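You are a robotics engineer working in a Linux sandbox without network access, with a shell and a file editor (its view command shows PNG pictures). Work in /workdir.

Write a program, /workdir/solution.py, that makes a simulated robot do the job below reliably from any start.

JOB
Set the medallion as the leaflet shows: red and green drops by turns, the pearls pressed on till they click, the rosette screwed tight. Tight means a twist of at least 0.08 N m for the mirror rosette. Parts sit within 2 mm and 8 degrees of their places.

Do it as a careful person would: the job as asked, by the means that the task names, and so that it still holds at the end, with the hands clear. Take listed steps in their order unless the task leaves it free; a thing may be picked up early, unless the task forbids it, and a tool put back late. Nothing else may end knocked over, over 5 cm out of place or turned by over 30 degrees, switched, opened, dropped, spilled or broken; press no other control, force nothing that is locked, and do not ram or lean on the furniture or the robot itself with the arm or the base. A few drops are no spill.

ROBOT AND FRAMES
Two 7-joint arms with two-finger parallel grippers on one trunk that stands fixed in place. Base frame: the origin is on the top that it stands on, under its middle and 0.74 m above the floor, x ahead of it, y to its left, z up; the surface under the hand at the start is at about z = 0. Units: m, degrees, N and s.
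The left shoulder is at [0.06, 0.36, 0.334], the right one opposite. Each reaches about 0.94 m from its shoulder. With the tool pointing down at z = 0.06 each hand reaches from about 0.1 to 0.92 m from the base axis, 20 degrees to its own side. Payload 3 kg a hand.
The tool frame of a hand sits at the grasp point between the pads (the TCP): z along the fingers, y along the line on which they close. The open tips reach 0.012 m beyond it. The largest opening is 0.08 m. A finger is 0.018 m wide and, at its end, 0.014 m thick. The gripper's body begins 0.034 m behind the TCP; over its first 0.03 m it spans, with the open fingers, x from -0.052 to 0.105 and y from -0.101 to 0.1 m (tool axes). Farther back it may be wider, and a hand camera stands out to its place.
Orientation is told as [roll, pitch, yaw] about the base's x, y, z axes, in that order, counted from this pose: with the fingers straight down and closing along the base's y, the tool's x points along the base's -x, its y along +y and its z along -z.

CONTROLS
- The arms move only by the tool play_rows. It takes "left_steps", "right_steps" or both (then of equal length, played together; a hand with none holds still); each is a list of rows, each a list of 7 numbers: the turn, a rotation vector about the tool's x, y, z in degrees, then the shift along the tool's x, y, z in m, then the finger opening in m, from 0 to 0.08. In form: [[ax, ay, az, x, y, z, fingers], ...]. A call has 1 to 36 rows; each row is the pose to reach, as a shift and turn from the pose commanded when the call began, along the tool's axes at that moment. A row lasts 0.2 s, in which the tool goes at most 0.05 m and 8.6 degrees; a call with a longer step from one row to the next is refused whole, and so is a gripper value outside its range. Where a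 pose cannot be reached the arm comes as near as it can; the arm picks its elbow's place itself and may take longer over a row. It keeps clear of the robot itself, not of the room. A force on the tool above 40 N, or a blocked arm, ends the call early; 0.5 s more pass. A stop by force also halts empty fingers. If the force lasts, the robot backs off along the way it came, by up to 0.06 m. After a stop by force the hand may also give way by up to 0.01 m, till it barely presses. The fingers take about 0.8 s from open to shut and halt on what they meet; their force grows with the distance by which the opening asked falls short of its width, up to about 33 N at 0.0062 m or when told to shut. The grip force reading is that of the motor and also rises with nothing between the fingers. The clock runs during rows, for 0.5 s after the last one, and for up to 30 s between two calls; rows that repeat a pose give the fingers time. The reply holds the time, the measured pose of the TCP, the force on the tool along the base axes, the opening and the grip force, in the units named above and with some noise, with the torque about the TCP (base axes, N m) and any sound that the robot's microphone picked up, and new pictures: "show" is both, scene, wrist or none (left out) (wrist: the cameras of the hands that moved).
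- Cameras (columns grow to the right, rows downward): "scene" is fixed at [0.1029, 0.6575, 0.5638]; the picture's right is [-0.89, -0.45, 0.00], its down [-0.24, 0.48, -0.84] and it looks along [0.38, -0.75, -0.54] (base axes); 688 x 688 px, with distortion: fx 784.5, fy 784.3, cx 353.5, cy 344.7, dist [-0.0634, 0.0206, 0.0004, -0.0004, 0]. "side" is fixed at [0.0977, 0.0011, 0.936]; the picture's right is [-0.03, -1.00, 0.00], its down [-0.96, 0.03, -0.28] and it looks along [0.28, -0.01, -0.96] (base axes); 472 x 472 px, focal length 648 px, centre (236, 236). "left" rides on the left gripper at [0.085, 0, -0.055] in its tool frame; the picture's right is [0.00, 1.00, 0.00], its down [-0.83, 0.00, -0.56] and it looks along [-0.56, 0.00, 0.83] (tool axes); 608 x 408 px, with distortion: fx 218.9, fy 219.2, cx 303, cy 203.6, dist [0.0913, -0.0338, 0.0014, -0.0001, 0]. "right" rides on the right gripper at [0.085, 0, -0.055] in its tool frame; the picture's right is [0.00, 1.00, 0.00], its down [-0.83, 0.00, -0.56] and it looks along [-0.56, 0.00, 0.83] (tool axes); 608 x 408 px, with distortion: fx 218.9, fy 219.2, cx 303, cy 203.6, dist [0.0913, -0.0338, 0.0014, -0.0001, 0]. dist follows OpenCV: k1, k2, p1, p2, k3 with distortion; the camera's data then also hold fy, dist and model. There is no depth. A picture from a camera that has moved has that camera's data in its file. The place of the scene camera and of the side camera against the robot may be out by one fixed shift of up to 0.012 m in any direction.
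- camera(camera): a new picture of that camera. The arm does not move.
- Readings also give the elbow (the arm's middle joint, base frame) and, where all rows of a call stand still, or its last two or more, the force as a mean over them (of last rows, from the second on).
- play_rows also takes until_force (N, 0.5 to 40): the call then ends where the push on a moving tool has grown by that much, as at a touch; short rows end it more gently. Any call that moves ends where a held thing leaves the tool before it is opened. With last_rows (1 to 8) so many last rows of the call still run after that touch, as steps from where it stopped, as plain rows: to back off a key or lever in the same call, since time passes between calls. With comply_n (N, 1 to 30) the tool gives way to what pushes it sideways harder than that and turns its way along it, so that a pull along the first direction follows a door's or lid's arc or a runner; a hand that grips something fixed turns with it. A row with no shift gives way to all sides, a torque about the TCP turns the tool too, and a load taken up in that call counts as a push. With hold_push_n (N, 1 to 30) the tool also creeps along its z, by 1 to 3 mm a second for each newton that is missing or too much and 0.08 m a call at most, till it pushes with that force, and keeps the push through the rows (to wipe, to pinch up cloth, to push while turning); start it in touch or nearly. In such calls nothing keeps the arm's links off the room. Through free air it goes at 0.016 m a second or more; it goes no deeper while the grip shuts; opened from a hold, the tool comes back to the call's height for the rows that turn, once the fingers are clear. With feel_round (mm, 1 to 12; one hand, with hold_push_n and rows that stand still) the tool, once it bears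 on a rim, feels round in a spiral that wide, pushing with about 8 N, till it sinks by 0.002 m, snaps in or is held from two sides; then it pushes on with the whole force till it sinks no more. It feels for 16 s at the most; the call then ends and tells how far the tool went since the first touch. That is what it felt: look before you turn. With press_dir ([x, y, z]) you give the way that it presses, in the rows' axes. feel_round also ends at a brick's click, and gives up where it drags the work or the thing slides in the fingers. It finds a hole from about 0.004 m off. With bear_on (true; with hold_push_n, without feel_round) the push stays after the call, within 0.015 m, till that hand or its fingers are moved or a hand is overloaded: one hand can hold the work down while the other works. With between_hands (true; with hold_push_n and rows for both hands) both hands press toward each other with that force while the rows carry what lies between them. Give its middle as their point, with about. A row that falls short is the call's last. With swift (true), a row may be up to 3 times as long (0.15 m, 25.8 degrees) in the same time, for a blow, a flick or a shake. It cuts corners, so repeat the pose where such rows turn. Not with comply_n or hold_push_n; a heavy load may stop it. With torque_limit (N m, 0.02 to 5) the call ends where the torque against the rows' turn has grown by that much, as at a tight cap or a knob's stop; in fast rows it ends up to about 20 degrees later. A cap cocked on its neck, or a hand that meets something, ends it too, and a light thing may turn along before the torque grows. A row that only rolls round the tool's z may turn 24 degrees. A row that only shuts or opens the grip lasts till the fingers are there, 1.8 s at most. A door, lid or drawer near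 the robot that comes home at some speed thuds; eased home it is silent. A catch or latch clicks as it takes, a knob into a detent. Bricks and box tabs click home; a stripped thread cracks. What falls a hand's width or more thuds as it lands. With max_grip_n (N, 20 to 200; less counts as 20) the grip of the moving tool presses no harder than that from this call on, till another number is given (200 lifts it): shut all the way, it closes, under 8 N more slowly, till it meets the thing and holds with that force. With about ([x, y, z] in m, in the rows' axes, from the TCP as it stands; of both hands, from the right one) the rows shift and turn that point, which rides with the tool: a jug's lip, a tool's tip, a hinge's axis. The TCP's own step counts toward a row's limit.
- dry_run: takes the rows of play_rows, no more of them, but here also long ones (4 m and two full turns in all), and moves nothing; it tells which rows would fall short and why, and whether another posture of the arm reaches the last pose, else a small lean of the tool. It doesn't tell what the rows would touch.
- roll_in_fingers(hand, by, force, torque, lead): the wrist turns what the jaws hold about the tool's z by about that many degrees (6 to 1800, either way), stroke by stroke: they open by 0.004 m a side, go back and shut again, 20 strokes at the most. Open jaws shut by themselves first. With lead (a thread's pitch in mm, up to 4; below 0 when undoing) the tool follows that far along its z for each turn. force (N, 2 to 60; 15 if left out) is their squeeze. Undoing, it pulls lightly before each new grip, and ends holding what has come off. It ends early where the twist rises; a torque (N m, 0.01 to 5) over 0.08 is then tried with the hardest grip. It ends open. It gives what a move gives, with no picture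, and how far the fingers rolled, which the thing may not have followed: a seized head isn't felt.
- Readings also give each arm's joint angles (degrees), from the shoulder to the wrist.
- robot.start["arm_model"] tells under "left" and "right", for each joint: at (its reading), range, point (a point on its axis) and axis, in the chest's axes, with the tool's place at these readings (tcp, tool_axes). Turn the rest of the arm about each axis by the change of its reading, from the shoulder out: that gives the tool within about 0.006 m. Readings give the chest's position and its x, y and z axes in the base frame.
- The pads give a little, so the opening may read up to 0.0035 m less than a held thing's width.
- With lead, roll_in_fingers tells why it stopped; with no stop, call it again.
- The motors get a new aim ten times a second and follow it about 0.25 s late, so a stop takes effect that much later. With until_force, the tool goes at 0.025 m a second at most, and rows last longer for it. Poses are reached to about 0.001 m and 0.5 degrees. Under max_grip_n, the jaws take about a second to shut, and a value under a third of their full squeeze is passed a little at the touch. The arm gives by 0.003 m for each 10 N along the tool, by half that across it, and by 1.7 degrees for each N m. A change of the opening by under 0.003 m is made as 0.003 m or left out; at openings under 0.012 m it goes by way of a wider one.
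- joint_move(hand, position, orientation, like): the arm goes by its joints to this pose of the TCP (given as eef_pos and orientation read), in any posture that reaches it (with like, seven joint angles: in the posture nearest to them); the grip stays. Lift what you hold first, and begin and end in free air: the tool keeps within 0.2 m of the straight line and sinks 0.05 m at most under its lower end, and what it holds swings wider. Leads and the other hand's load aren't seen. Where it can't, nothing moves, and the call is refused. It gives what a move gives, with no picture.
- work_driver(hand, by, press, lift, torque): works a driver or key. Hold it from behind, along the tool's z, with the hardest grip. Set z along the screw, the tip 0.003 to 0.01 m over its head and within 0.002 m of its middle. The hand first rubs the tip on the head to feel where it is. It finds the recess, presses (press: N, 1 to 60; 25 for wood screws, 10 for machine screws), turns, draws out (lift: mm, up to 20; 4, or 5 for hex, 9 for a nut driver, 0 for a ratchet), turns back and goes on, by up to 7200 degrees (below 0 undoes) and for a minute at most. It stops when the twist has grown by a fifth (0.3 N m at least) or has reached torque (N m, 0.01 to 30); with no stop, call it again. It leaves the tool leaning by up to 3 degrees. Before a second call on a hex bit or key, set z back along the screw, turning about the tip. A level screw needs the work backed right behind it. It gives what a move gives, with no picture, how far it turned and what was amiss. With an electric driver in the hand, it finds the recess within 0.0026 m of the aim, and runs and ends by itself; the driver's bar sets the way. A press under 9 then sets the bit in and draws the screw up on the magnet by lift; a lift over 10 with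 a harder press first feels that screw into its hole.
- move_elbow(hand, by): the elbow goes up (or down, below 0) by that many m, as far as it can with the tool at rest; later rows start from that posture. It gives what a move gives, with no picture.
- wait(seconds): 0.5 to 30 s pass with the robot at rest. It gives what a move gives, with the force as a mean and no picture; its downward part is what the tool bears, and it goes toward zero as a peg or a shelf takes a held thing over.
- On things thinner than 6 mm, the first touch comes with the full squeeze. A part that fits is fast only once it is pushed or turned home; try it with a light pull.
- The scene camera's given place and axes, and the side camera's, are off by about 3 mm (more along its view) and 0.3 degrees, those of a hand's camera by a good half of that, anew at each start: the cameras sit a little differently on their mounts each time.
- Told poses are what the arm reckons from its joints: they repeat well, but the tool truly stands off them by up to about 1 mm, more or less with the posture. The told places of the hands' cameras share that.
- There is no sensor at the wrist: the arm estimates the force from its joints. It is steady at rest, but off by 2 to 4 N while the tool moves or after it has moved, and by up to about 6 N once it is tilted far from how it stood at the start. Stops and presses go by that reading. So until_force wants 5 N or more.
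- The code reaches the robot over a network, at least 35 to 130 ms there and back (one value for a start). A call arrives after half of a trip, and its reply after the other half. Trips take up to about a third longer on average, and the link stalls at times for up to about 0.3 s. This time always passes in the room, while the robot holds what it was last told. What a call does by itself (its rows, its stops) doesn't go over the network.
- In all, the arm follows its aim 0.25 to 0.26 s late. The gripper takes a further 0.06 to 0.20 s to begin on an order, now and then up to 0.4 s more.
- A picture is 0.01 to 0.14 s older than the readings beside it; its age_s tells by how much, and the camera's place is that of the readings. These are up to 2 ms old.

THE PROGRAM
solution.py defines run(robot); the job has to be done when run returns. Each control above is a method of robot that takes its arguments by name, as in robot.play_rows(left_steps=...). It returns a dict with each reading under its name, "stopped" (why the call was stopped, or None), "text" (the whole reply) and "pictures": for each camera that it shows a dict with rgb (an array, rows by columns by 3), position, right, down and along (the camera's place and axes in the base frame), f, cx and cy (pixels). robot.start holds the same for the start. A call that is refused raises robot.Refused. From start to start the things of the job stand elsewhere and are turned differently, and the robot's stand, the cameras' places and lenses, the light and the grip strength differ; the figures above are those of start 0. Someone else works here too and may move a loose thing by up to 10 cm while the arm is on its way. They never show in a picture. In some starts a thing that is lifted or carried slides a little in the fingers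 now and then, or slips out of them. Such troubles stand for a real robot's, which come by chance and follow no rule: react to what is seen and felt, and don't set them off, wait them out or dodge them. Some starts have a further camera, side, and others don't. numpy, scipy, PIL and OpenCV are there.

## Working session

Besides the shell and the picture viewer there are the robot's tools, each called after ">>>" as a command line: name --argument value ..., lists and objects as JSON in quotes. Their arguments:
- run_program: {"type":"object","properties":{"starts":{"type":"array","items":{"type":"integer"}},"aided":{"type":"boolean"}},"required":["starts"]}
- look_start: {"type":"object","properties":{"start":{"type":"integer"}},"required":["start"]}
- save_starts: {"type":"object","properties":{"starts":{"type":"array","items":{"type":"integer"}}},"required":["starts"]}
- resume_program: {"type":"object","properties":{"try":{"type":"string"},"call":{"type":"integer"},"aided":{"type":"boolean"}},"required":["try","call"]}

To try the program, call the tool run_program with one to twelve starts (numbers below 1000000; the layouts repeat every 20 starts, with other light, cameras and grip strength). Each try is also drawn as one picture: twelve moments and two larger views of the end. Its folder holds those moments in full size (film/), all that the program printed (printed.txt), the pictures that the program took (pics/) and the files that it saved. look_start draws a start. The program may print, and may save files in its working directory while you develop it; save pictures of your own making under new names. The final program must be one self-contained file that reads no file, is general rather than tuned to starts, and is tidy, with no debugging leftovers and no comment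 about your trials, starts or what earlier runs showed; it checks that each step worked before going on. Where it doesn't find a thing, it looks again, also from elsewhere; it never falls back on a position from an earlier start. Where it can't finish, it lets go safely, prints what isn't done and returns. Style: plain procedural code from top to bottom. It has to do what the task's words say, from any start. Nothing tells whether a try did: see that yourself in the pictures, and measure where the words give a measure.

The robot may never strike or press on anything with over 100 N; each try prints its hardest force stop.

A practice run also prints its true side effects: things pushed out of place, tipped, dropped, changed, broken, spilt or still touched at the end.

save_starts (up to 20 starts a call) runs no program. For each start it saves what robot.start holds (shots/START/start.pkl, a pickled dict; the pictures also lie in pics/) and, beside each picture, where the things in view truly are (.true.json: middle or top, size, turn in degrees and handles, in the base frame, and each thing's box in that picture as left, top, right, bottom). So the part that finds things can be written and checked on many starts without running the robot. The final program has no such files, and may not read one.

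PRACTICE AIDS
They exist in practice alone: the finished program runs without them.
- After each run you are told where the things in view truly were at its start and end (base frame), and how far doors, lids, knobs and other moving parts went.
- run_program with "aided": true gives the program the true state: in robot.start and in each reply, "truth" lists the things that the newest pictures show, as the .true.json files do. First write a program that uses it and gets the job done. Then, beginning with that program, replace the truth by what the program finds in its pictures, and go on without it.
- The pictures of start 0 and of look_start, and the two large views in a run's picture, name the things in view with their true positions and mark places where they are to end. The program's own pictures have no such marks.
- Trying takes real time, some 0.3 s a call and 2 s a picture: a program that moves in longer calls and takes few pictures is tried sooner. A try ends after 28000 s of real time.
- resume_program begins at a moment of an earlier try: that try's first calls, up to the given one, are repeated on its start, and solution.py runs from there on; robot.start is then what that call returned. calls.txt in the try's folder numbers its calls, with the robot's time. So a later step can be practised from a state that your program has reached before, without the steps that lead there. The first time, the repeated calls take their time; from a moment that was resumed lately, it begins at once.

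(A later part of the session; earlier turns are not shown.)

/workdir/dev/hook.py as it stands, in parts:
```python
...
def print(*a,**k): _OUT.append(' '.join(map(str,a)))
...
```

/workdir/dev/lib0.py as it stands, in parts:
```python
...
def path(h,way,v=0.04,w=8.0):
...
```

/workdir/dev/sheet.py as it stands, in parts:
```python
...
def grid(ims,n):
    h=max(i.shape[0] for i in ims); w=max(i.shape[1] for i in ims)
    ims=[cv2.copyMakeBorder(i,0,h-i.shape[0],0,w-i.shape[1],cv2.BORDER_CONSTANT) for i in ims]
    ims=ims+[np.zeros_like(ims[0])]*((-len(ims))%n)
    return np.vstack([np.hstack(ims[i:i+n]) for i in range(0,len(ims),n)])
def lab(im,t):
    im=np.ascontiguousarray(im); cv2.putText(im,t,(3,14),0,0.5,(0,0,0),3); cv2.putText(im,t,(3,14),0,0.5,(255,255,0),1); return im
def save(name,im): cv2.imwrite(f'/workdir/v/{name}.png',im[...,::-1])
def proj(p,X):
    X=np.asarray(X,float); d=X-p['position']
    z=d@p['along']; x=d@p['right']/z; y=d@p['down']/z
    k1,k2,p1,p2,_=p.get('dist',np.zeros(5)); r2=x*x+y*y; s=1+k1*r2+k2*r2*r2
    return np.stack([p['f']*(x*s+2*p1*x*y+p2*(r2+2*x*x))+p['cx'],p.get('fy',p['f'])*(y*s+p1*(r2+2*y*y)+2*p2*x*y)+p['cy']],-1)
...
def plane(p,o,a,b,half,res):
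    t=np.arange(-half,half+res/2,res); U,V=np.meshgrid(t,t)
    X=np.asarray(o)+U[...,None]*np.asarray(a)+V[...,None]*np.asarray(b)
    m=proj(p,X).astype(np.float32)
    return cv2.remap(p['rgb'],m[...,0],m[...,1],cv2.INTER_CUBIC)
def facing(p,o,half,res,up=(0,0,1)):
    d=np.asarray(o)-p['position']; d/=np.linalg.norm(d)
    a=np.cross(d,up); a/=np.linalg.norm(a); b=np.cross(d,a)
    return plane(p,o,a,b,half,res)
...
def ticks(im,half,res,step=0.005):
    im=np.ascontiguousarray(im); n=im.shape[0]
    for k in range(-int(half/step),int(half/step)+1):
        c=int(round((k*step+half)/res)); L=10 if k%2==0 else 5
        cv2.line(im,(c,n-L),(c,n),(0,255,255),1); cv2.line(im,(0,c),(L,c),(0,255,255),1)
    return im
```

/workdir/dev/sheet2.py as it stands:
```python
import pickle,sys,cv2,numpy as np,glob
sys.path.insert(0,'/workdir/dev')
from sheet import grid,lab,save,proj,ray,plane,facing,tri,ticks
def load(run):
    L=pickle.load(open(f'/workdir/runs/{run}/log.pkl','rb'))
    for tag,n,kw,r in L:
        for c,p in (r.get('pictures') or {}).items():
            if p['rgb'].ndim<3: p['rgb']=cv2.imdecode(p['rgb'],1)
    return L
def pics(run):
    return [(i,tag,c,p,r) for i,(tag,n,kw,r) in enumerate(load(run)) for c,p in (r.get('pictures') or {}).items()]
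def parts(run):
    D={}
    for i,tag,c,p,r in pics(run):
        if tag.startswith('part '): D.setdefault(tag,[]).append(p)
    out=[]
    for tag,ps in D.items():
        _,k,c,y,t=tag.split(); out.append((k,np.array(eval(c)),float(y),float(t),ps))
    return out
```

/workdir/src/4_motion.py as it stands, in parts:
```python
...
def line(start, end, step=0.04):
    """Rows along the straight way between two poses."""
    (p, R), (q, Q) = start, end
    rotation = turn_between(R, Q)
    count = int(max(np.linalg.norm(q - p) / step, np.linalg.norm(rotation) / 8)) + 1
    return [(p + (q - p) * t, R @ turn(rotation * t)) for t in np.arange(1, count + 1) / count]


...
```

>>> run_program --starts '[1,3,11,12,14,17,18,6]' --aided true

```text
start 1: the program ran to its end; ended at 128 s after 63 calls; force stops 0; side effects: none; picture: runs/007_start1/film.png
truly, at the start (base frame, m): red drop stone middle [0.41, 0.202, 0.017], turned -20.0 degrees; green drop stone middle [0.323, -0.242, 0.011], turned -92.0 degrees; red drop stone middle [0.224, -0.02, 0.012], turned -177.0 degrees; green drop stone middle [0.463, -0.097, 0.017], turned 6.0 degrees; red drop stone middle [0.473, -0.044, 0.017], turned -23.0 degrees; green drop stone middle [0.499, 0.051, 0.007], turned 115.0 degrees; half drilled pearl middle [0.35, 0.205, 0.017], turned 90.0 degrees; half drilled pearl middle [0.363, 0.122, 0.017], turned -98.0 degrees; half drilled pearl middle [0.215, 0.219, 0.007], turned 50.0 degrees; half drilled pearl middle [0.338, -0.15, 0.017], turned -139.0 degrees; half drilled pearl middle [0.283, -0.24, 0.007], turned 17.0 degrees; half drilled pearl middle [0.241, -0.082, 0.017], turned 23.0 degrees; mirror rosette middle [0.47, -0.146, 0.022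], turned 7.0 degrees; medallion leaflet middle [0.615, -0.015, 0.133], turned -92.0 degrees; reel holder middle [0.53, 0.39, 0.023], turned -90.0 degrees; medallion frame middle [0.37, 0.01, 0.026], turned -90.0 degrees
truly, at the end (base frame, m): red drop stone middle [0.41, 0.202, 0.017], turned -20.0 degrees; green drop stone middle [0.323, -0.242, 0.011], turned -92.0 degrees; red drop stone middle [0.224, -0.02, 0.012], turned -177.0 degrees; green drop stone middle [0.463, -0.097, 0.017], turned 6.0 degrees; red drop stone middle [0.473, -0.044, 0.017], turned -23.0 degrees; green drop stone middle [0.499, 0.051, 0.007], turned 115.0 degrees; half drilled pearl middle [0.35, 0.205, 0.017], turned 90.0 degrees; half drilled pearl middle [0.363, 0.122, 0.017], turned -98.0 degrees; half drilled pearl middle [0.215, 0.219, 0.007], turned 50.0 degrees; half drilled pearl middle [0.338, -0.15, 0.017], turned -139.0 degrees; half drilled pearl middle [0.283, -0.24, 0.007], turned 17.0 degrees; half drilled pearl middle [0.241, -0.082, 0.017], turned 23.0 degrees; mirror rosette middle [0.47, -0.146, 0.022], turned 7.0 degrees; blue setting board middle [0.355, 0.01, 0.009], turned -90.0 degrees; medallion frame middle [0.37, 0.01, 0.026], turned -90.0 degrees; pearl thread middle [0.408, 0.463, 0.005]

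start 3: the program ran to its end; ended at 121 s after 63 calls; force stops 0; side effects: none; picture: runs/007_start3/film.png
truly, at the start (base frame, m): red drop stone middle [0.412, 0.119, 0.017], turned 155.0 degrees; green drop stone middle [0.304, 0.067, 0.017], turned 3.0 degrees; red drop stone middle [0.286, 0.116, 0.017], turned -167.0 degrees; green drop stone middle [0.488, 0.032, 0.007], turned 39.0 degrees; red drop stone middle [0.487, -0.183, 0.012], turned 162.0 degrees; green drop stone middle [0.482, -0.103, 0.012], turned -49.0 degrees; half drilled pearl middle [0.35, 0.155, 0.017], turned 90.0 degrees; half drilled pearl middle [0.352, 0.09, 0.017], turned 90.0 degrees; half drilled pearl middle [0.193, 0.197, 0.007], turned -114.0 degrees; half drilled pearl middle [0.339, -0.165, 0.017], turned 110.0 degrees; half drilled pearl middle [0.247, -0.29, 0.007], turned -42.0 degrees; half drilled pearl middle [0.219, -0.12, 0.007], turned -51.0 degrees; mirror rosette middle [0.402, -0.202, 0.022], turned 148.0 degrees; medallion leaflet middle [0.625, -0.031, 0.133], turned -91.0 degrees; medallion frame middle [0.37, -0.04, 0.026], turned -90.0 degrees; blue setting board middle [0.355, -0.04, 0.009], turned -90.0 degrees
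truly, at the end (base frame, m): red drop stone middle [0.412, 0.119, 0.017], turned 155.0 degrees; green drop stone middle [0.304, 0.067, 0.017], turned 3.0 degrees; red drop stone middle [0.286, 0.116, 0.017], turned -167.0 degrees; green drop stone middle [0.488, 0.032, 0.007], turned 39.0 degrees; red drop stone middle [0.487, -0.183, 0.012], turned 162.0 degrees; green drop stone middle [0.482, -0.103, 0.012], turned -49.0 degrees; half drilled pearl middle [0.35, 0.155, 0.017], turned 90.0 degrees; half drilled pearl middle [0.352, 0.09, 0.017], turned 90.0 degrees; half drilled pearl middle [0.193, 0.197, 0.007], turned -114.0 degrees; half drilled pearl middle [0.339, -0.165, 0.017], turned 110.0 degrees; half drilled pearl middle [0.247, -0.29, 0.007], turned -42.0 degrees; half drilled pearl middle [0.219, -0.12, 0.007], turned -51.0 degrees; mirror rosette middle [0.402, -0.202, 0.022], turned 148.0 degrees; blue setting board middle [0.355, -0.04, 0.009], turned -90.0 degrees; medallion frame middle [0.37, -0.04, 0.026], turned -90.0 degrees; pearl thread middle [0.408, 0.413, 0.005]

start 11: the program ran to its end; ended at 106 s after 60 calls; force stops 0; side effects: none; picture: runs/007_start11/film.png
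truly, at the start (base frame, m): red drop stone middle [0.483, 0.138, 0.012], turned -58.0 degrees; green drop stone middle [0.215, 0.008, 0.007], turned -8.0 degrees; red drop stone middle [0.318, 0.113, 0.017], turned 84.0 degrees; green drop stone middle [0.492, 0.04, 0.007], turned -7.0 degrees; red drop stone middle [0.49, -0.148, 0.007], turned 65.0 degrees; green drop stone middle [0.345, -0.243, 0.017], turned 30.0 degrees; half drilled pearl middle [0.387, 0.142, 0.017], turned -80.0 degrees; half drilled pearl middle [0.352, 0.09, 0.017], turned 90.0 degrees; half drilled pearl middle [0.292, 0.19, 0.017], turned 5.0 degrees; half drilled pearl middle [0.355, -0.175, 0.017], turned 90.0 degrees; half drilled pearl middle [0.31, -0.292, 0.007], turned 43.0 degrees; half drilled pearl middle [0.2, -0.078, 0.007], turned 137.0 degrees; mirror rosette middle [0.45, -0.209, 0.022], turned 108.0 degrees; reel holder middle [0.53, 0.34, 0.023], turned -90.0 degrees; pearl thread middle [0.408, 0.413, 0.005]; medallion frame middle [0.37, -0.04, 0.026], turned -90.0 degrees
truly, at the end (base frame, m): red drop stone middle [0.483, 0.138, 0.012], turned -58.0 degrees; green drop stone middle [0.215, 0.008, 0.007], turned -8.0 degrees; red drop stone middle [0.318, 0.113, 0.017], turned 84.0 degrees; green drop stone middle [0.492, 0.04, 0.007], turned -7.0 degrees; red drop stone middle [0.49, -0.148, 0.007], turned 65.0 degrees; green drop stone middle [0.345, -0.243, 0.017], turned 30.0 degrees; half drilled pearl middle [0.387, 0.142, 0.017], turned -80.0 degrees; half drilled pearl middle [0.352, 0.09, 0.017], turned 90.0 degrees; half drilled pearl middle [0.292, 0.19, 0.017], turned 5.0 degrees; half drilled pearl middle [0.355, -0.175, 0.017], turned 90.0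 degrees; half drilled pearl middle [0.31, -0.292, 0.007], turned 43.0 degrees; half drilled pearl middle [0.2, -0.078, 0.007], turned 137.0 degrees; mirror rosette middle [0.45, -0.209, 0.022], turned 108.0 degrees; blue setting board middle [0.355, -0.04, 0.009], turned -90.0 degrees; medallion frame middle [0.37, -0.04, 0.026], turned -90.0 degrees; pearl thread middle [0.408, 0.413, 0.005]

start 12: the program ran to its end; ended at 106 s after 57 calls; force stops 0; side effects: none; picture: runs/007_start12/film.png
truly, at the start (base frame, m): red drop stone middle [0.452, 0.165, 0.017], turned 145.0 degrees; green drop stone middle [0.335, -0.336, 0.007], turned -176.0 degrees; red drop stone middle [0.291, 0.128, 0.017], turned 141.0 degrees; green drop stone middle [0.447, 0.087, 0.017], turned 18.0 degrees; red drop stone middle [0.471, -0.055, 0.017], turned -167.0 degrees; green drop stone middle [0.47, -0.22, 0.017], turned 93.0 degrees; half drilled pearl middle [0.35, 0.155, 0.017], turned 90.0 degrees; half drilled pearl middle [0.352, 0.09, 0.017], turned 90.0 degrees; half drilled pearl middle [0.201, 0.199, 0.007], turned 77.0 degrees; half drilled pearl middle [0.343, -0.148, 0.017], turned 135.0 degrees; half drilled pearl middle [0.268, -0.288, 0.007], turned -20.0 degrees; half drilled pearl middle [0.247, -0.099, 0.017], turned 165.0 degrees; mirror rosette middle [0.416, -0.156, 0.022], turned -104.0 degrees; medallion leaflet middle [0.61, -0.082, 0.133], turned -87.0 degrees; reel holder middle [0.53, 0.34, 0.023], turned -90.0 degrees; pearl thread middle [0.408, 0.413, 0.005]
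truly, at the end (base frame, m): red drop stone middle [0.452, 0.165, 0.017], turned 145.0 degrees; green drop stone middle [0.335, -0.336, 0.007], turned -176.0 degrees; red drop stone middle [0.291, 0.128, 0.017], turned 141.0 degrees; green drop stone middle [0.447, 0.087, 0.017], turned 18.0 degrees; red drop stone middle [0.471, -0.055, 0.017], turned -167.0 degrees; green drop stone middle [0.47, -0.22, 0.017], turned 93.0 degrees; half drilled pearl middle [0.35, 0.155, 0.017], turned 90.0 degrees; half drilled pearl middle [0.352, 0.09, 0.017], turned 90.0 degrees; half drilled pearl middle [0.201, 0.199, 0.007], turned 77.0 degrees; half drilled pearl middle [0.343, -0.148, 0.017], turned 135.0 degrees; half drilled pearl middle [0.268, -0.288, 0.007], turned -20.0 degrees; half drilled pearl middle [0.247, -0.099, 0.017], turned 165.0 degrees; mirror rosette middle [0.416, -0.156, 0.022], turned -104.0 degrees; blue setting board middle [0.355, -0.04, 0.009], turned -90.0 degrees; medallion frame middle [0.37, -0.04, 0.026], turned -90.0 degrees; pearl thread middle [0.408, 0.413, 0.005]

start 14: the program ran to its end; ended at 123 s after 60 calls; force stops 0; side effects: none; picture: runs/007_start14/film.png
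truly, at the start (base frame, m): red drop stone middle [0.512, 0.116, 0.007], turned -83.0 degrees; green drop stone middle [0.239, -0.153, 0.017], turned 127.0 degrees; red drop stone middle [0.356, 0.35, 0.007], turned -28.0 degrees; green drop stone middle [0.469, -0.112, 0.017], turned -1.0 degrees; red drop stone middle [0.466, -0.144, 0.017], turned 176.0 degrees; green drop stone middle [0.381, -0.158, 0.017], turned -136.0 degrees; half drilled pearl middle [0.399, 0.218, 0.017], turned 174.0 degrees; half drilled pearl middle [0.368, 0.195, 0.017], turned 86.0 degrees; half drilled pearl middle [0.295, 0.326, 0.007], turned -17.0 degrees; half drilled pearl middle [0.355, -0.075, 0.017], turned 90.0 degrees; half drilled pearl middle [0.283, -0.199, 0.007], turned 107.0 degrees; half drilled pearl middle [0.222, 0.014, 0.007], turned 43.0 degrees; mirror rosette middle [0.423, -0.07, 0.022], turned 90.0 degrees; medallion leaflet middle [0.622, 0.037, 0.133], turned -92.0 degrees; medallion frame middle [0.37, 0.06, 0.026], turned -90.0 degrees; blue setting board middle [0.355, 0.06, 0.009], turned -90.0 degrees
truly, at the end (base frame, m): red drop stone middle [0.512, 0.116, 0.007], turned -83.0 degrees; green drop stone middle [0.239, -0.153, 0.017], turned 127.0 degrees; red drop stone middle [0.356, 0.35, 0.007], turned -28.0 degrees; green drop stone middle [0.469, -0.112, 0.017], turned -1.0 degrees; red drop stone middle [0.466, -0.144, 0.017], turned 176.0 degrees; green drop stone middle [0.381, -0.158, 0.017], turned -136.0 degrees; half drilled pearl middle [0.399, 0.218, 0.017], turned 174.0 degrees; half drilled pearl middle [0.368, 0.195, 0.017], turned 86.0 degrees; half drilled pearl middle [0.295, 0.326, 0.007], turned -17.0 degrees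; half drilled pearl middle [0.355, -0.075, 0.017], turned 90.0 degrees; half drilled pearl middle [0.283, -0.199, 0.007], turned 107.0 degrees; half drilled pearl middle [0.222, 0.014, 0.007], turned 43.0 degrees; mirror rosette middle [0.423, -0.07, 0.022], turned 90.0 degrees; pearl thread middle [0.408, 0.513, 0.005]; reel holder middle [0.53, 0.44, 0.023], turned -90.0 degrees; medallion frame middle [0.37, 0.06, 0.026], turned -90.0 degrees

start 17: the program ran to its end; ended at 123 s after 60 calls; force stops 0; side effects: none; picture: runs/007_start17/film.png
truly, at the start (base frame, m): red drop stone middle [0.441, 0.111, 0.017], turned -1.0 degrees; green drop stone middle [0.252, 0.09, 0.017], turned 24.0 degrees; red drop stone middle [0.301, 0.124, 0.017], turned 118.0 degrees; green drop stone middle [0.496, 0.051, 0.007], turned 80.0 degrees; red drop stone middle [0.398, -0.214, 0.017], turned -161.0 degrees; green drop stone middle [0.466, -0.237, 0.017], turned 124.0 degrees; half drilled pearl middle [0.35, 0.155, 0.017], turned 90.0 degrees; half drilled pearl middle [0.348, 0.101, 0.017], turned -132.0 degrees; half drilled pearl middle [0.294, 0.212, 0.007], turned -103.0 degrees; half drilled pearl middle [0.351, -0.154, 0.017], turned 120.0 degrees; half drilled pearl middle [0.312, -0.275, 0.017], turned -18.0 degrees; half drilled pearl middle [0.243, -0.11, 0.017], turned 166.0 degrees; mirror rosette middle [0.516, -0.13, 0.02], turned 116.0 degrees; medallion leaflet middle [0.622, -0.021, 0.133], turned -89.0 degrees; medallion frame middle [0.37, -0.04, 0.026], turned -90.0 degrees; blue setting board middle [0.355, -0.04, 0.009], turned -90.0 degrees
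truly, at the end (base frame, m): red drop stone middle [0.441, 0.111, 0.017], turned -1.0 degrees; green drop stone middle [0.252, 0.09, 0.017], turned 24.0 degrees; red drop stone middle [0.301, 0.124, 0.017], turned 118.0 degrees; green drop stone middle [0.496, 0.051, 0.007], turned 80.0 degrees; red drop stone middle [0.398, -0.214, 0.017], turned -161.0 degrees; green drop stone middle [0.466, -0.237, 0.017], turned 124.0 degrees; half drilled pearl middle [0.35, 0.155, 0.017], turned 90.0 degrees; half drilled pearl middle [0.348, 0.101, 0.017], turned -132.0 degrees; half drilled pearl middle [0.294, 0.212, 0.007], turned -103.0 degrees; half drilled pearl middle [0.351, -0.154, 0.017], turned 120.0 degrees; half drilled pearl middle [0.312, -0.275, 0.017], turned -18.0 degrees; half drilled pearl middle [0.243, -0.11, 0.017], turned 166.0 degrees; mirror rosette middle [0.516, -0.13, 0.02], turned 116.0 degrees; pearl thread middle [0.408, 0.413, 0.005]; blue setting board middle [0.355, -0.04, 0.009], turned -90.0 degrees; medallion frame middle [0.37, -0.04, 0.026], turned -90.0 degrees

start 18: the program ran to its end; ended at 119 s after 60 calls; force stops 0; side effects: none; picture: runs/007_start18/film.png
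truly, at the start (base frame, m): red drop stone middle [0.349, -0.168, 0.017], turned -179.0 degrees; green drop stone middle [0.225, -0.258, 0.007], turned -97.0 degrees; red drop stone middle [0.311, 0.155, 0.017], turned -123.0 degrees; green drop stone middle [0.468, 0.163, 0.017], turned 101.0 degrees; red drop stone middle [0.463, -0.095, 0.017], turned 93.0 degrees; green drop stone middle [0.49, 0.001, 0.007], turned 75.0 degrees; half drilled pearl middle [0.403, 0.143, 0.017], turned -178.0 degrees; half drilled pearl middle [0.36, 0.122, 0.017], turned -14.0 degrees; half drilled pearl middle [0.252, 0.178, 0.017], turned 150.0 degrees; half drilled pearl middle [0.358, -0.206, 0.017], turned -177.0 degrees; half drilled pearl middle [0.315, -0.294, 0.007], turned -88.0 degrees; half drilled pearl middle [0.24, -0.073, 0.017], turned -25.0 degrees; mirror rosette middle [0.487, -0.179, 0.014], turned -107.0 degrees; medallion leaflet middle [0.63, -0.035, 0.133], turned -90.0 degrees; reel holder middle [0.53, 0.34, 0.023], turned -90.0 degrees; medallion frame middle [0.37, -0.04, 0.026], turned -90.0 degrees
truly, at the end (base frame, m): red drop stone middle [0.349, -0.168, 0.017], turned -179.0 degrees; green drop stone middle [0.225, -0.258, 0.007], turned -97.0 degrees; red drop stone middle [0.311, 0.155, 0.017], turned -123.0 degrees; green drop stone middle [0.468, 0.163, 0.017], turned 101.0 degrees; red drop stone middle [0.463, -0.095, 0.017], turned 93.0 degrees; green drop stone middle [0.49, 0.001, 0.007], turned 75.0 degrees; half drilled pearl middle [0.403, 0.143, 0.017], turned -178.0 degrees; half drilled pearl middle [0.36, 0.122, 0.017], turned -14.0 degrees; half drilled pearl middle [0.252, 0.178, 0.017], turned 150.0 degrees;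 half drilled pearl middle [0.358, -0.206, 0.017], turned -177.0 degrees; half drilled pearl middle [0.315, -0.294, 0.007], turned -88.0 degrees; half drilled pearl middle [0.285, 0.014, 0.017], turned -26.0 degrees; mirror rosette middle [0.487, -0.179, 0.013], turned -107.0 degrees; blue setting board middle [0.355, -0.04, 0.009], turned -90.0 degrees; medallion frame middle [0.37, -0.04, 0.026], turned -90.0 degrees; pearl thread middle [0.408, 0.413, 0.005]

start 6: the program ran to its end; ended at 121 s after 60 calls; force stops 0; side effects: none; picture: runs/007_start6/film.png
truly, at the start (base frame, m): red drop stone middle [0.483, 0.201, 0.012], turned 178.0 degrees; green drop stone middle [0.419, -0.164, 0.017], turned -165.0 degrees; red drop stone middle [0.43, 0.347, 0.007], turned -115.0 degrees; green drop stone middle [0.49, -0.002, 0.007], turned 69.0 degrees; red drop stone middle [0.457, -0.053, 0.017], turned 56.0 degrees; green drop stone middle [0.345, -0.143, 0.017], turned 30.0 degrees; half drilled pearl middle [0.351, 0.224, 0.017], turned -167.0 degrees; half drilled pearl middle [0.409, 0.171, 0.017], turned 142.0 degrees; half drilled pearl middle [0.278, 0.187, 0.017], turned -82.0 degrees; half drilled pearl middle [0.368, -0.07, 0.017], turned 102.0 degrees; half drilled pearl middle [0.239, -0.205, 0.007], turned 7.0 degrees; half drilled pearl middle [0.272, 0.033, 0.017], turned -158.0 degrees; mirror rosette middle [0.486, -0.124, 0.015], turned 134.0 degrees; medallion leaflet middle [0.623, 0.058, 0.133], turned -90.0 degrees; reel holder middle [0.53, 0.44, 0.023], turned -90.0 degrees; medallion frame middle [0.37, 0.06, 0.026], turned -90.0 degrees
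truly, at the end (base frame, m): red drop stone middle [0.483, 0.201, 0.012], turned 178.0 degrees; green drop stone middle [0.419, -0.164, 0.017], turned -165.0 degrees; red drop stone middle [0.43, 0.347, 0.007], turned -115.0 degrees; green drop stone middle [0.49, -0.002, 0.007], turned 69.0 degrees; red drop stone middle [0.457, -0.053, 0.017], turned 56.0 degrees; green drop stone middle [0.345, -0.143, 0.017], turned 30.0 degrees; half drilled pearl middle [0.351, 0.224, 0.017], turned -167.0 degrees; half drilled pearl middle [0.409, 0.171, 0.017], turned 142.0 degrees; half drilled pearl middle [0.278, 0.187, 0.017], turned -82.0 degrees; half drilled pearl middle [0.368, -0.07, 0.017], turned 102.0 degrees; half drilled pearl middle [0.239, -0.205, 0.007], turned 7.0 degrees; half drilled pearl middle [0.272, 0.033, 0.017], turned -158.0 degrees; mirror rosette middle [0.486, -0.124, 0.015], turned 134.0 degrees; medallion frame middle [0.37, 0.06, 0.026], turned -90.0 degrees; blue setting board middle [0.355, 0.06, 0.009], turned -90.0 degrees; reel holder middle [0.53, 0.44, 0.023], turned -90.0 degrees
```

View /workdir/v/a.png

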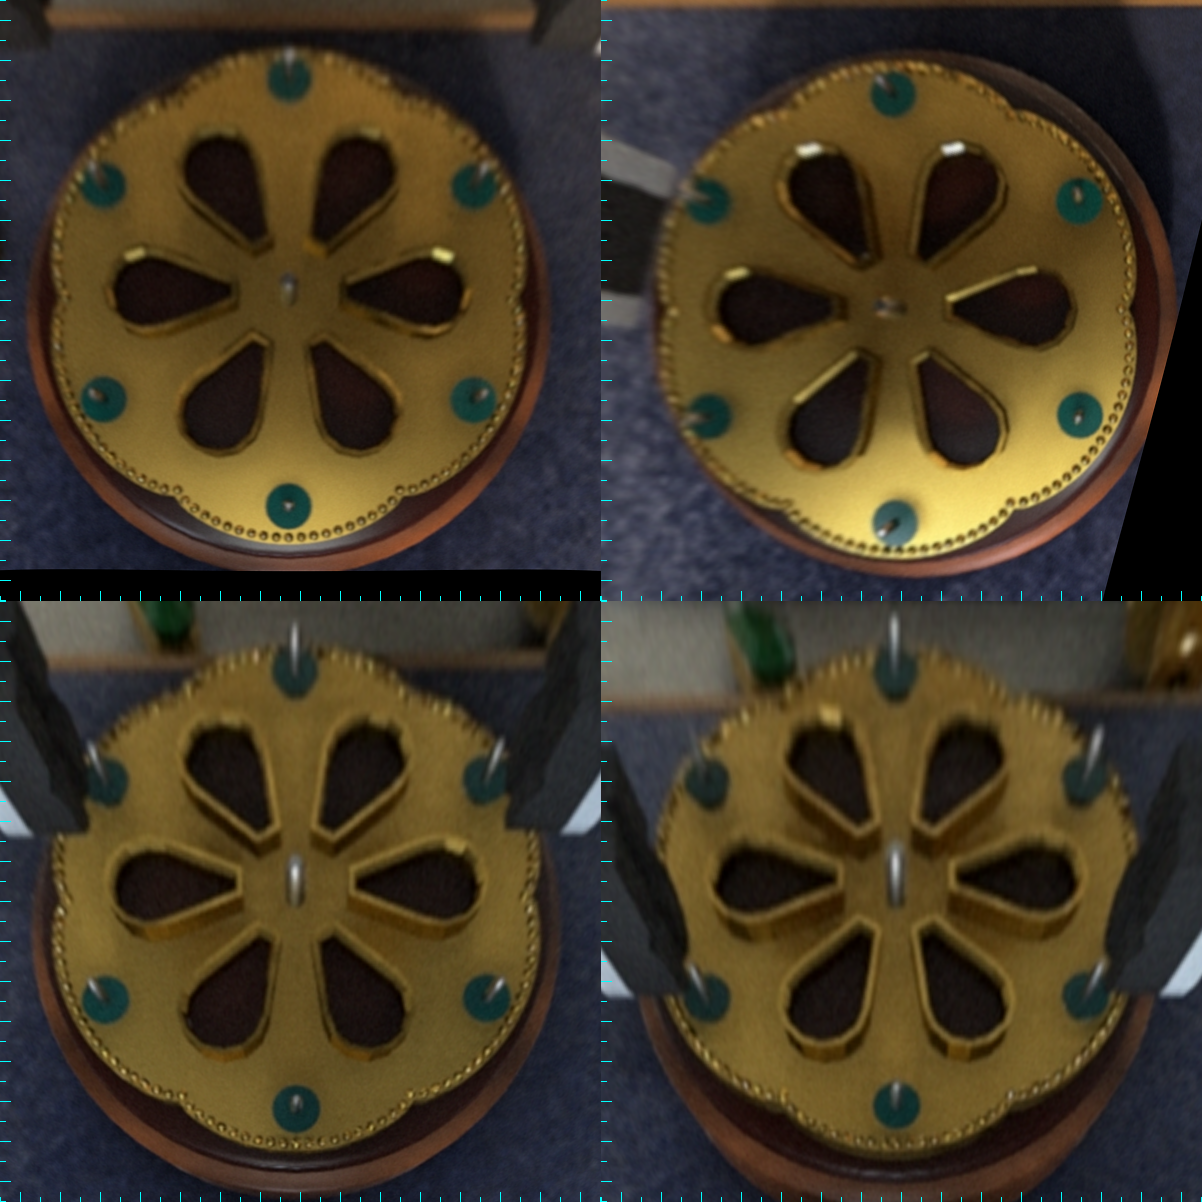

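```bash
cd /workdir && cat >> dev/sheet2.py <<'EOF'
RUNS=sorted([r.split('/')[-1] for r in glob.glob('/workdir/runs/00[67]_*')],key=lambda r:int(r.split('start')[1]))
def things(run):
    T={}
    for tag,n,kw,r in pickle.load(open(f'/workdir/runs/{run}/log.pkl','rb'))[:8]:
        for t in r.get('truth',[]): T.setdefault((t['name'],tuple(t['centre'])),t)
    return list(T.values())
EOF
python - <<'EOF'
import sys; sys.path.insert(0,'/workdir/dev')
from sheet2 import *
ims=[]
for run in RUNS:
    P=[(c,p) for i,tag,c,p,r in pics(run) if tag=='survey']
    ims.append(lab(P[1][1]['rgb'].copy(),run) if len(ims)%2 else lab(P[3][1]['rgb'].copy(),run))
save('a',grid(ims[:8],2))
EOF
```

```text
(no output)
```

View /workdir/v/a.png

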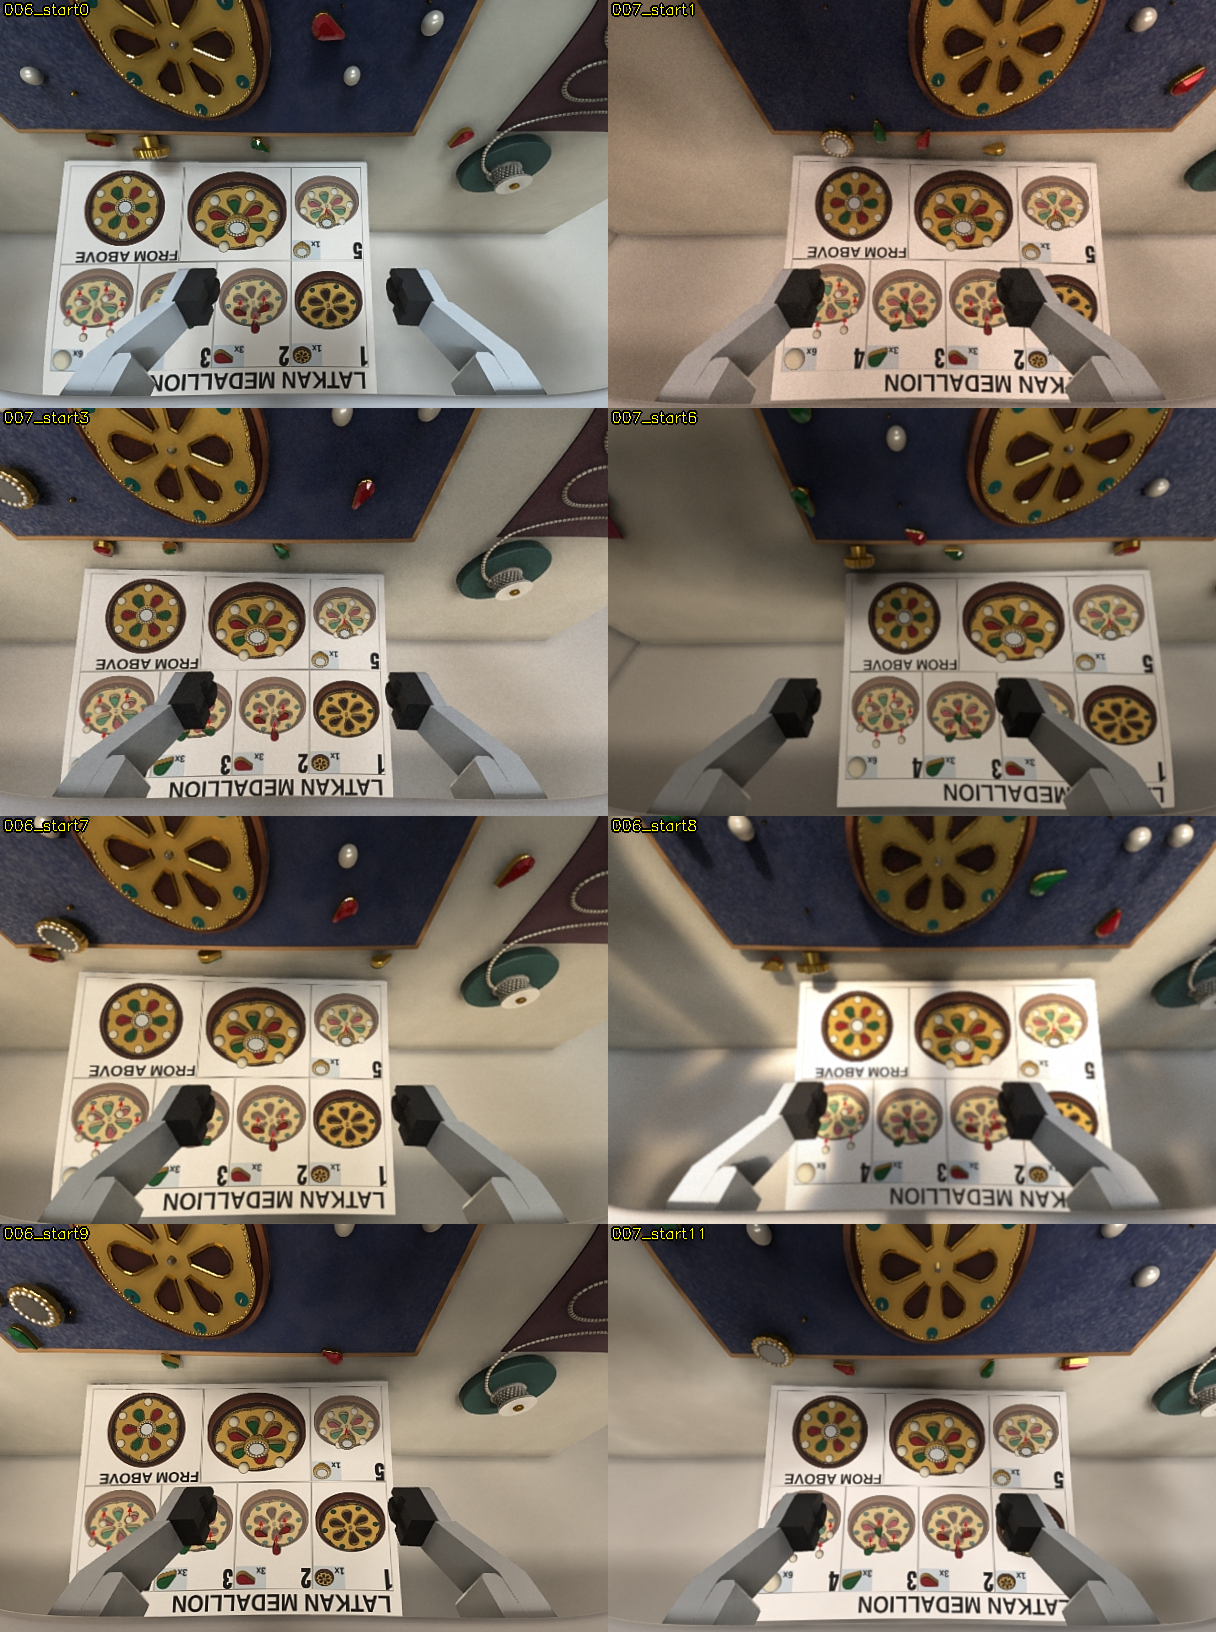

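```bash
cd /workdir
python - <<'EOF'
import sys; sys.path.insert(0,'/workdir/dev')
from sheet2 import *
def samp(p,X):
    X=np.atleast_2d(X); m=proj(p,X); ok=(m[:,0]>3)&(m[:,0]<604)&(m[:,1]>3)&(m[:,1]<255)&((X-p['position'])@p['along']>0.03)
    m=m[ok].round().astype(int); return p['rgb'][m[:,1],m[:,0]].astype(float)
rng=np.random.default_rng(0)
im=np.full((900,1100,3),255,np.uint8)
col=dict(gold=(230,180,0),wood=(150,80,30),table=(160,160,160),felt=(0,0,255),red=(255,0,0),green=(0,170,0),teal=(0,200,200),floor=(0,0,0),pearl=(255,0,255))
for run in RUNS:
    fr=[np.array(t['centre']) for t in things(run) if 'frame' in t['name']][0]*[1,1,0]
    D={}
    for i,tag,c,p,r in pics(run):
        if tag=='start': continue
        def add(k,X): D.setdefault((c,k),[]).append(samp(p,X))
        if tag=='calib':
            a=np.radians(np.arange(0,360,60)); d=np.c_[np.cos(a),np.sin(a),0*a]; e=np.c_[np.cos(a+np.pi/6),np.sin(a+np.pi/6),0*a]
            add('gold',fr+d*0.038+[0,0,.034]); add('gold',fr+e*0.051+[0,0,.034]); add('floor',fr+e*0.033+[0,0,.035]); add('teal',fr+d*0.0545+[0,0,.034])
        if tag.startswith('part'):
            _,k,cc,y,t=tag.split(); cc=np.array(eval(cc))
            if k in('red','green','pearl') and float(t)<3: add(k,cc+rng.normal(0,.0015,(4,3))+[0,0,.003])
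            y=fr[1]+rng.uniform(-.23,.23,6); y=y[abs(y-cc[1])<0.08]
            add('wood',np.c_[0*y+0.2375,y,0*y+.01]); add('table',np.c_[0*y+0.21,y,0*y]); add('felt',np.c_[0*y+0.27,y,0*y+.01])
    s=run[4:]+' '
    for c in('left','right'):
        s+=c[0]+': '
        for k in col:
            if (c,k) not in D: continue
            v=np.vstack(D[c,k])
            if len(v)==0: continue
            L=np.log(v+6); uv=np.c_[L[:,0]-L[:,1],L[:,2]-L[:,1]]
            if k in('table','felt','gold'): s+='%s %.2f,%.2f '%(k[0],*np.median(uv,0))
            for q in uv[:60]: cv2.circle(im,(int(550+q[0]*300),int(280-q[1]*300)),2,col[k],-1)
    print(s)
for t in np.arange(-2,2.1,.5):
    cv2.line(im,(int(550+t*300),0),(int(550+t*300),900),(220,220,220),1); cv2.line(im,(0,int(280-t*300)),(1100,int(280-t*300)),(220,220,220),1)
cv2.circle(im,(550,280),6,(0,0,0),1)
save('a',im)
EOF
```

```text
start0 l: g 0.20,-0.73 t 0.00,-0.07 f -0.11,0.33 r: g 0.19,-0.72 t 0.00,-0.07 f -0.14,0.30 
start1 l: g 0.20,-0.75 t 0.01,-0.10 f -0.12,0.31 r: g 0.34,-0.82 t 0.15,-0.17 f 0.05,0.19 
start3 l: g 0.25,-0.78 t 0.05,-0.11 f -0.06,0.25 r: g 0.23,-0.76 t 0.03,-0.08 f -0.06,0.28 
start6 l: g 0.30,-0.81 t 0.10,-0.13 f 0.02,0.22 r: g 0.29,-0.82 t 0.09,-0.16 f -0.01,0.18 
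start7 l: g 0.29,-0.83 t 0.08,-0.15 f 0.00,0.17 r: g 0.30,-0.84 t 0.09,-0.16 f 0.00,0.21 
start8 l: g 0.23,-0.80 t 0.07,-0.14 f 0.01,0.18 r: g 0.21,-0.74 t 0.09,-0.17 f -0.06,0.23 
start9 l: g 0.27,-0.79 t 0.10,-0.14 f 0.00,0.21 r: g 0.21,-0.79 f -0.07,0.28 
start11 l: g 0.27,-0.76 t 0.07,-0.09 f -0.01,0.22 r: g 0.26,-0.76 t 0.07,-0.10 f -0.05,0.29 
start12 l: g 0.23,-0.76 t 0.02,-0.08 f -0.06,0.25 r: g 0.24,-0.79 t 0.06,-0.15 f -0.02,0.22 
start14 l: g 0.22,-0.76 t 0.03,-0.11 f -0.11,0.33 r: g 0.25,-0.79 t 0.05,-0.12 f -0.04,0.18 
start17 l: g 0.21,-0.74 t 0.02,-0.10 f -0.09,0.27 r: g 0.27,-0.82 t 0.08,-0.16 f -0.03,0.21 
start18 l: g 0.25,-0.77 t 0.06,-0.11 f -0.04,0.25 r: g 0.23,-0.77 t 0.02,-0.09 f -0.16,0.37 
```

View /workdir/v/a.png

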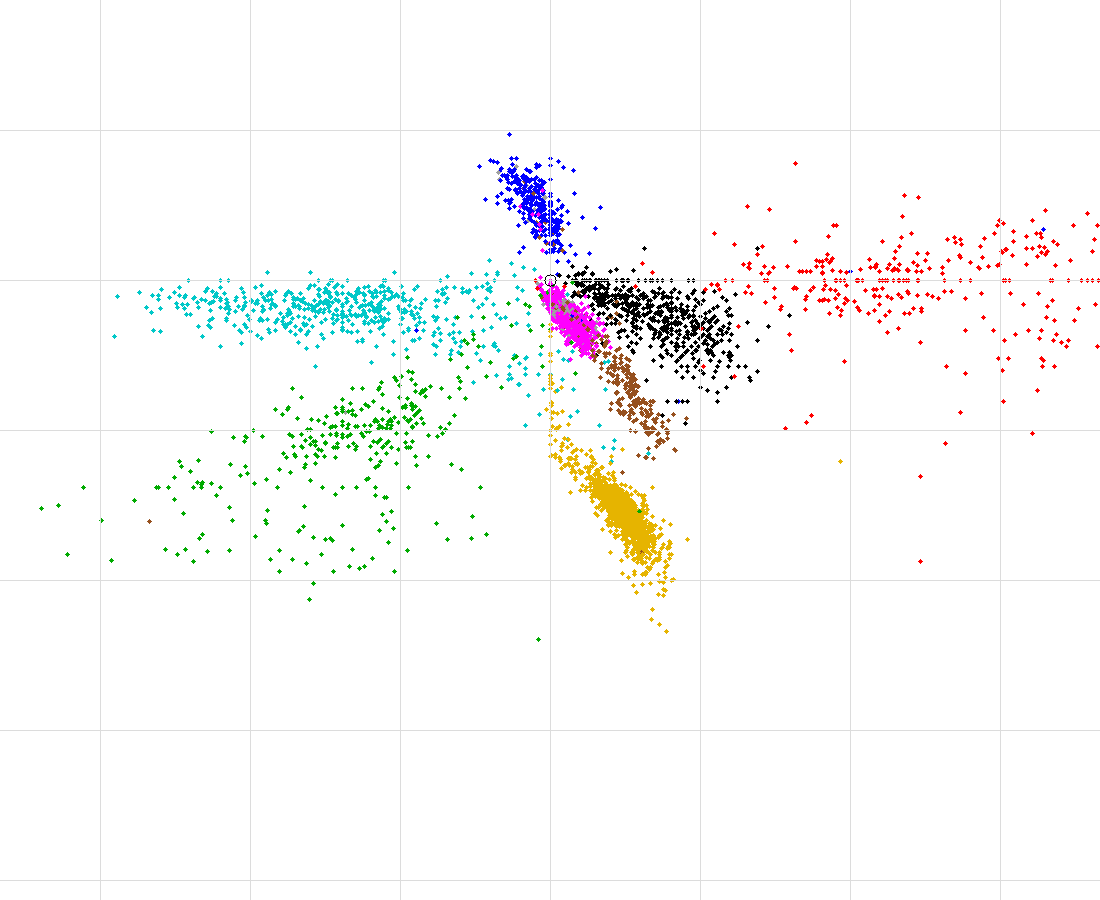

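```bash
cd /workdir && python - <<'EOF'
import sys; sys.path.insert(0,'/workdir/dev')
from sheet2 import *
import sheet
def br(im): return np.clip((im/255.)**0.7*255*1.1,0,255).astype(np.uint8)
ims=[]
P={i:p for i,tag,c,p,r in sheet.pics('004_start10')}
def H(a): return np.array([np.cos(np.radians(a)),np.sin(np.radians(a)),0])
T=lambda im: ticks(br(im),0.02,0.0001,0.002)
ims.append(T(plane(P[42],[0.356,-0.139,0.017],H(162),H(72),0.02,0.0001)))
Q=[q for q in parts('006_start8') if q[3]==180][0]
ims.append(T(plane(Q[4][0],[0.5,-0.246,0.013],H(101),H(11),0.02,0.0001)))
ims.append(T(plane(Q[4][2],[0.5,-0.246,0.013],H(101),H(11),0.02,0.0001)))
Q=[q for q in parts('006_start7') if q[3]==90][0]
ims.append(T(facing(Q[4][1],Q[1],0.02,0.0001))); ims.append(T(facing(Q[4][3],Q[1],0.02,0.0001)))
Q=[q for q in parts('006_start9') if q[3]==143][0]
ims.append(T(facing(Q[4][1],Q[1],0.02,0.0001)))
Q=[q for q in parts('006_start0') if q[3]==62][0]
for j in (0,3,5): ims.append(ticks(br(facing(Q[4][j],Q[1],0.025,0.000125)),0.025,0.000125,0.002))
save('a',grid(ims,3))
EOF
```

```text
(no output)
```

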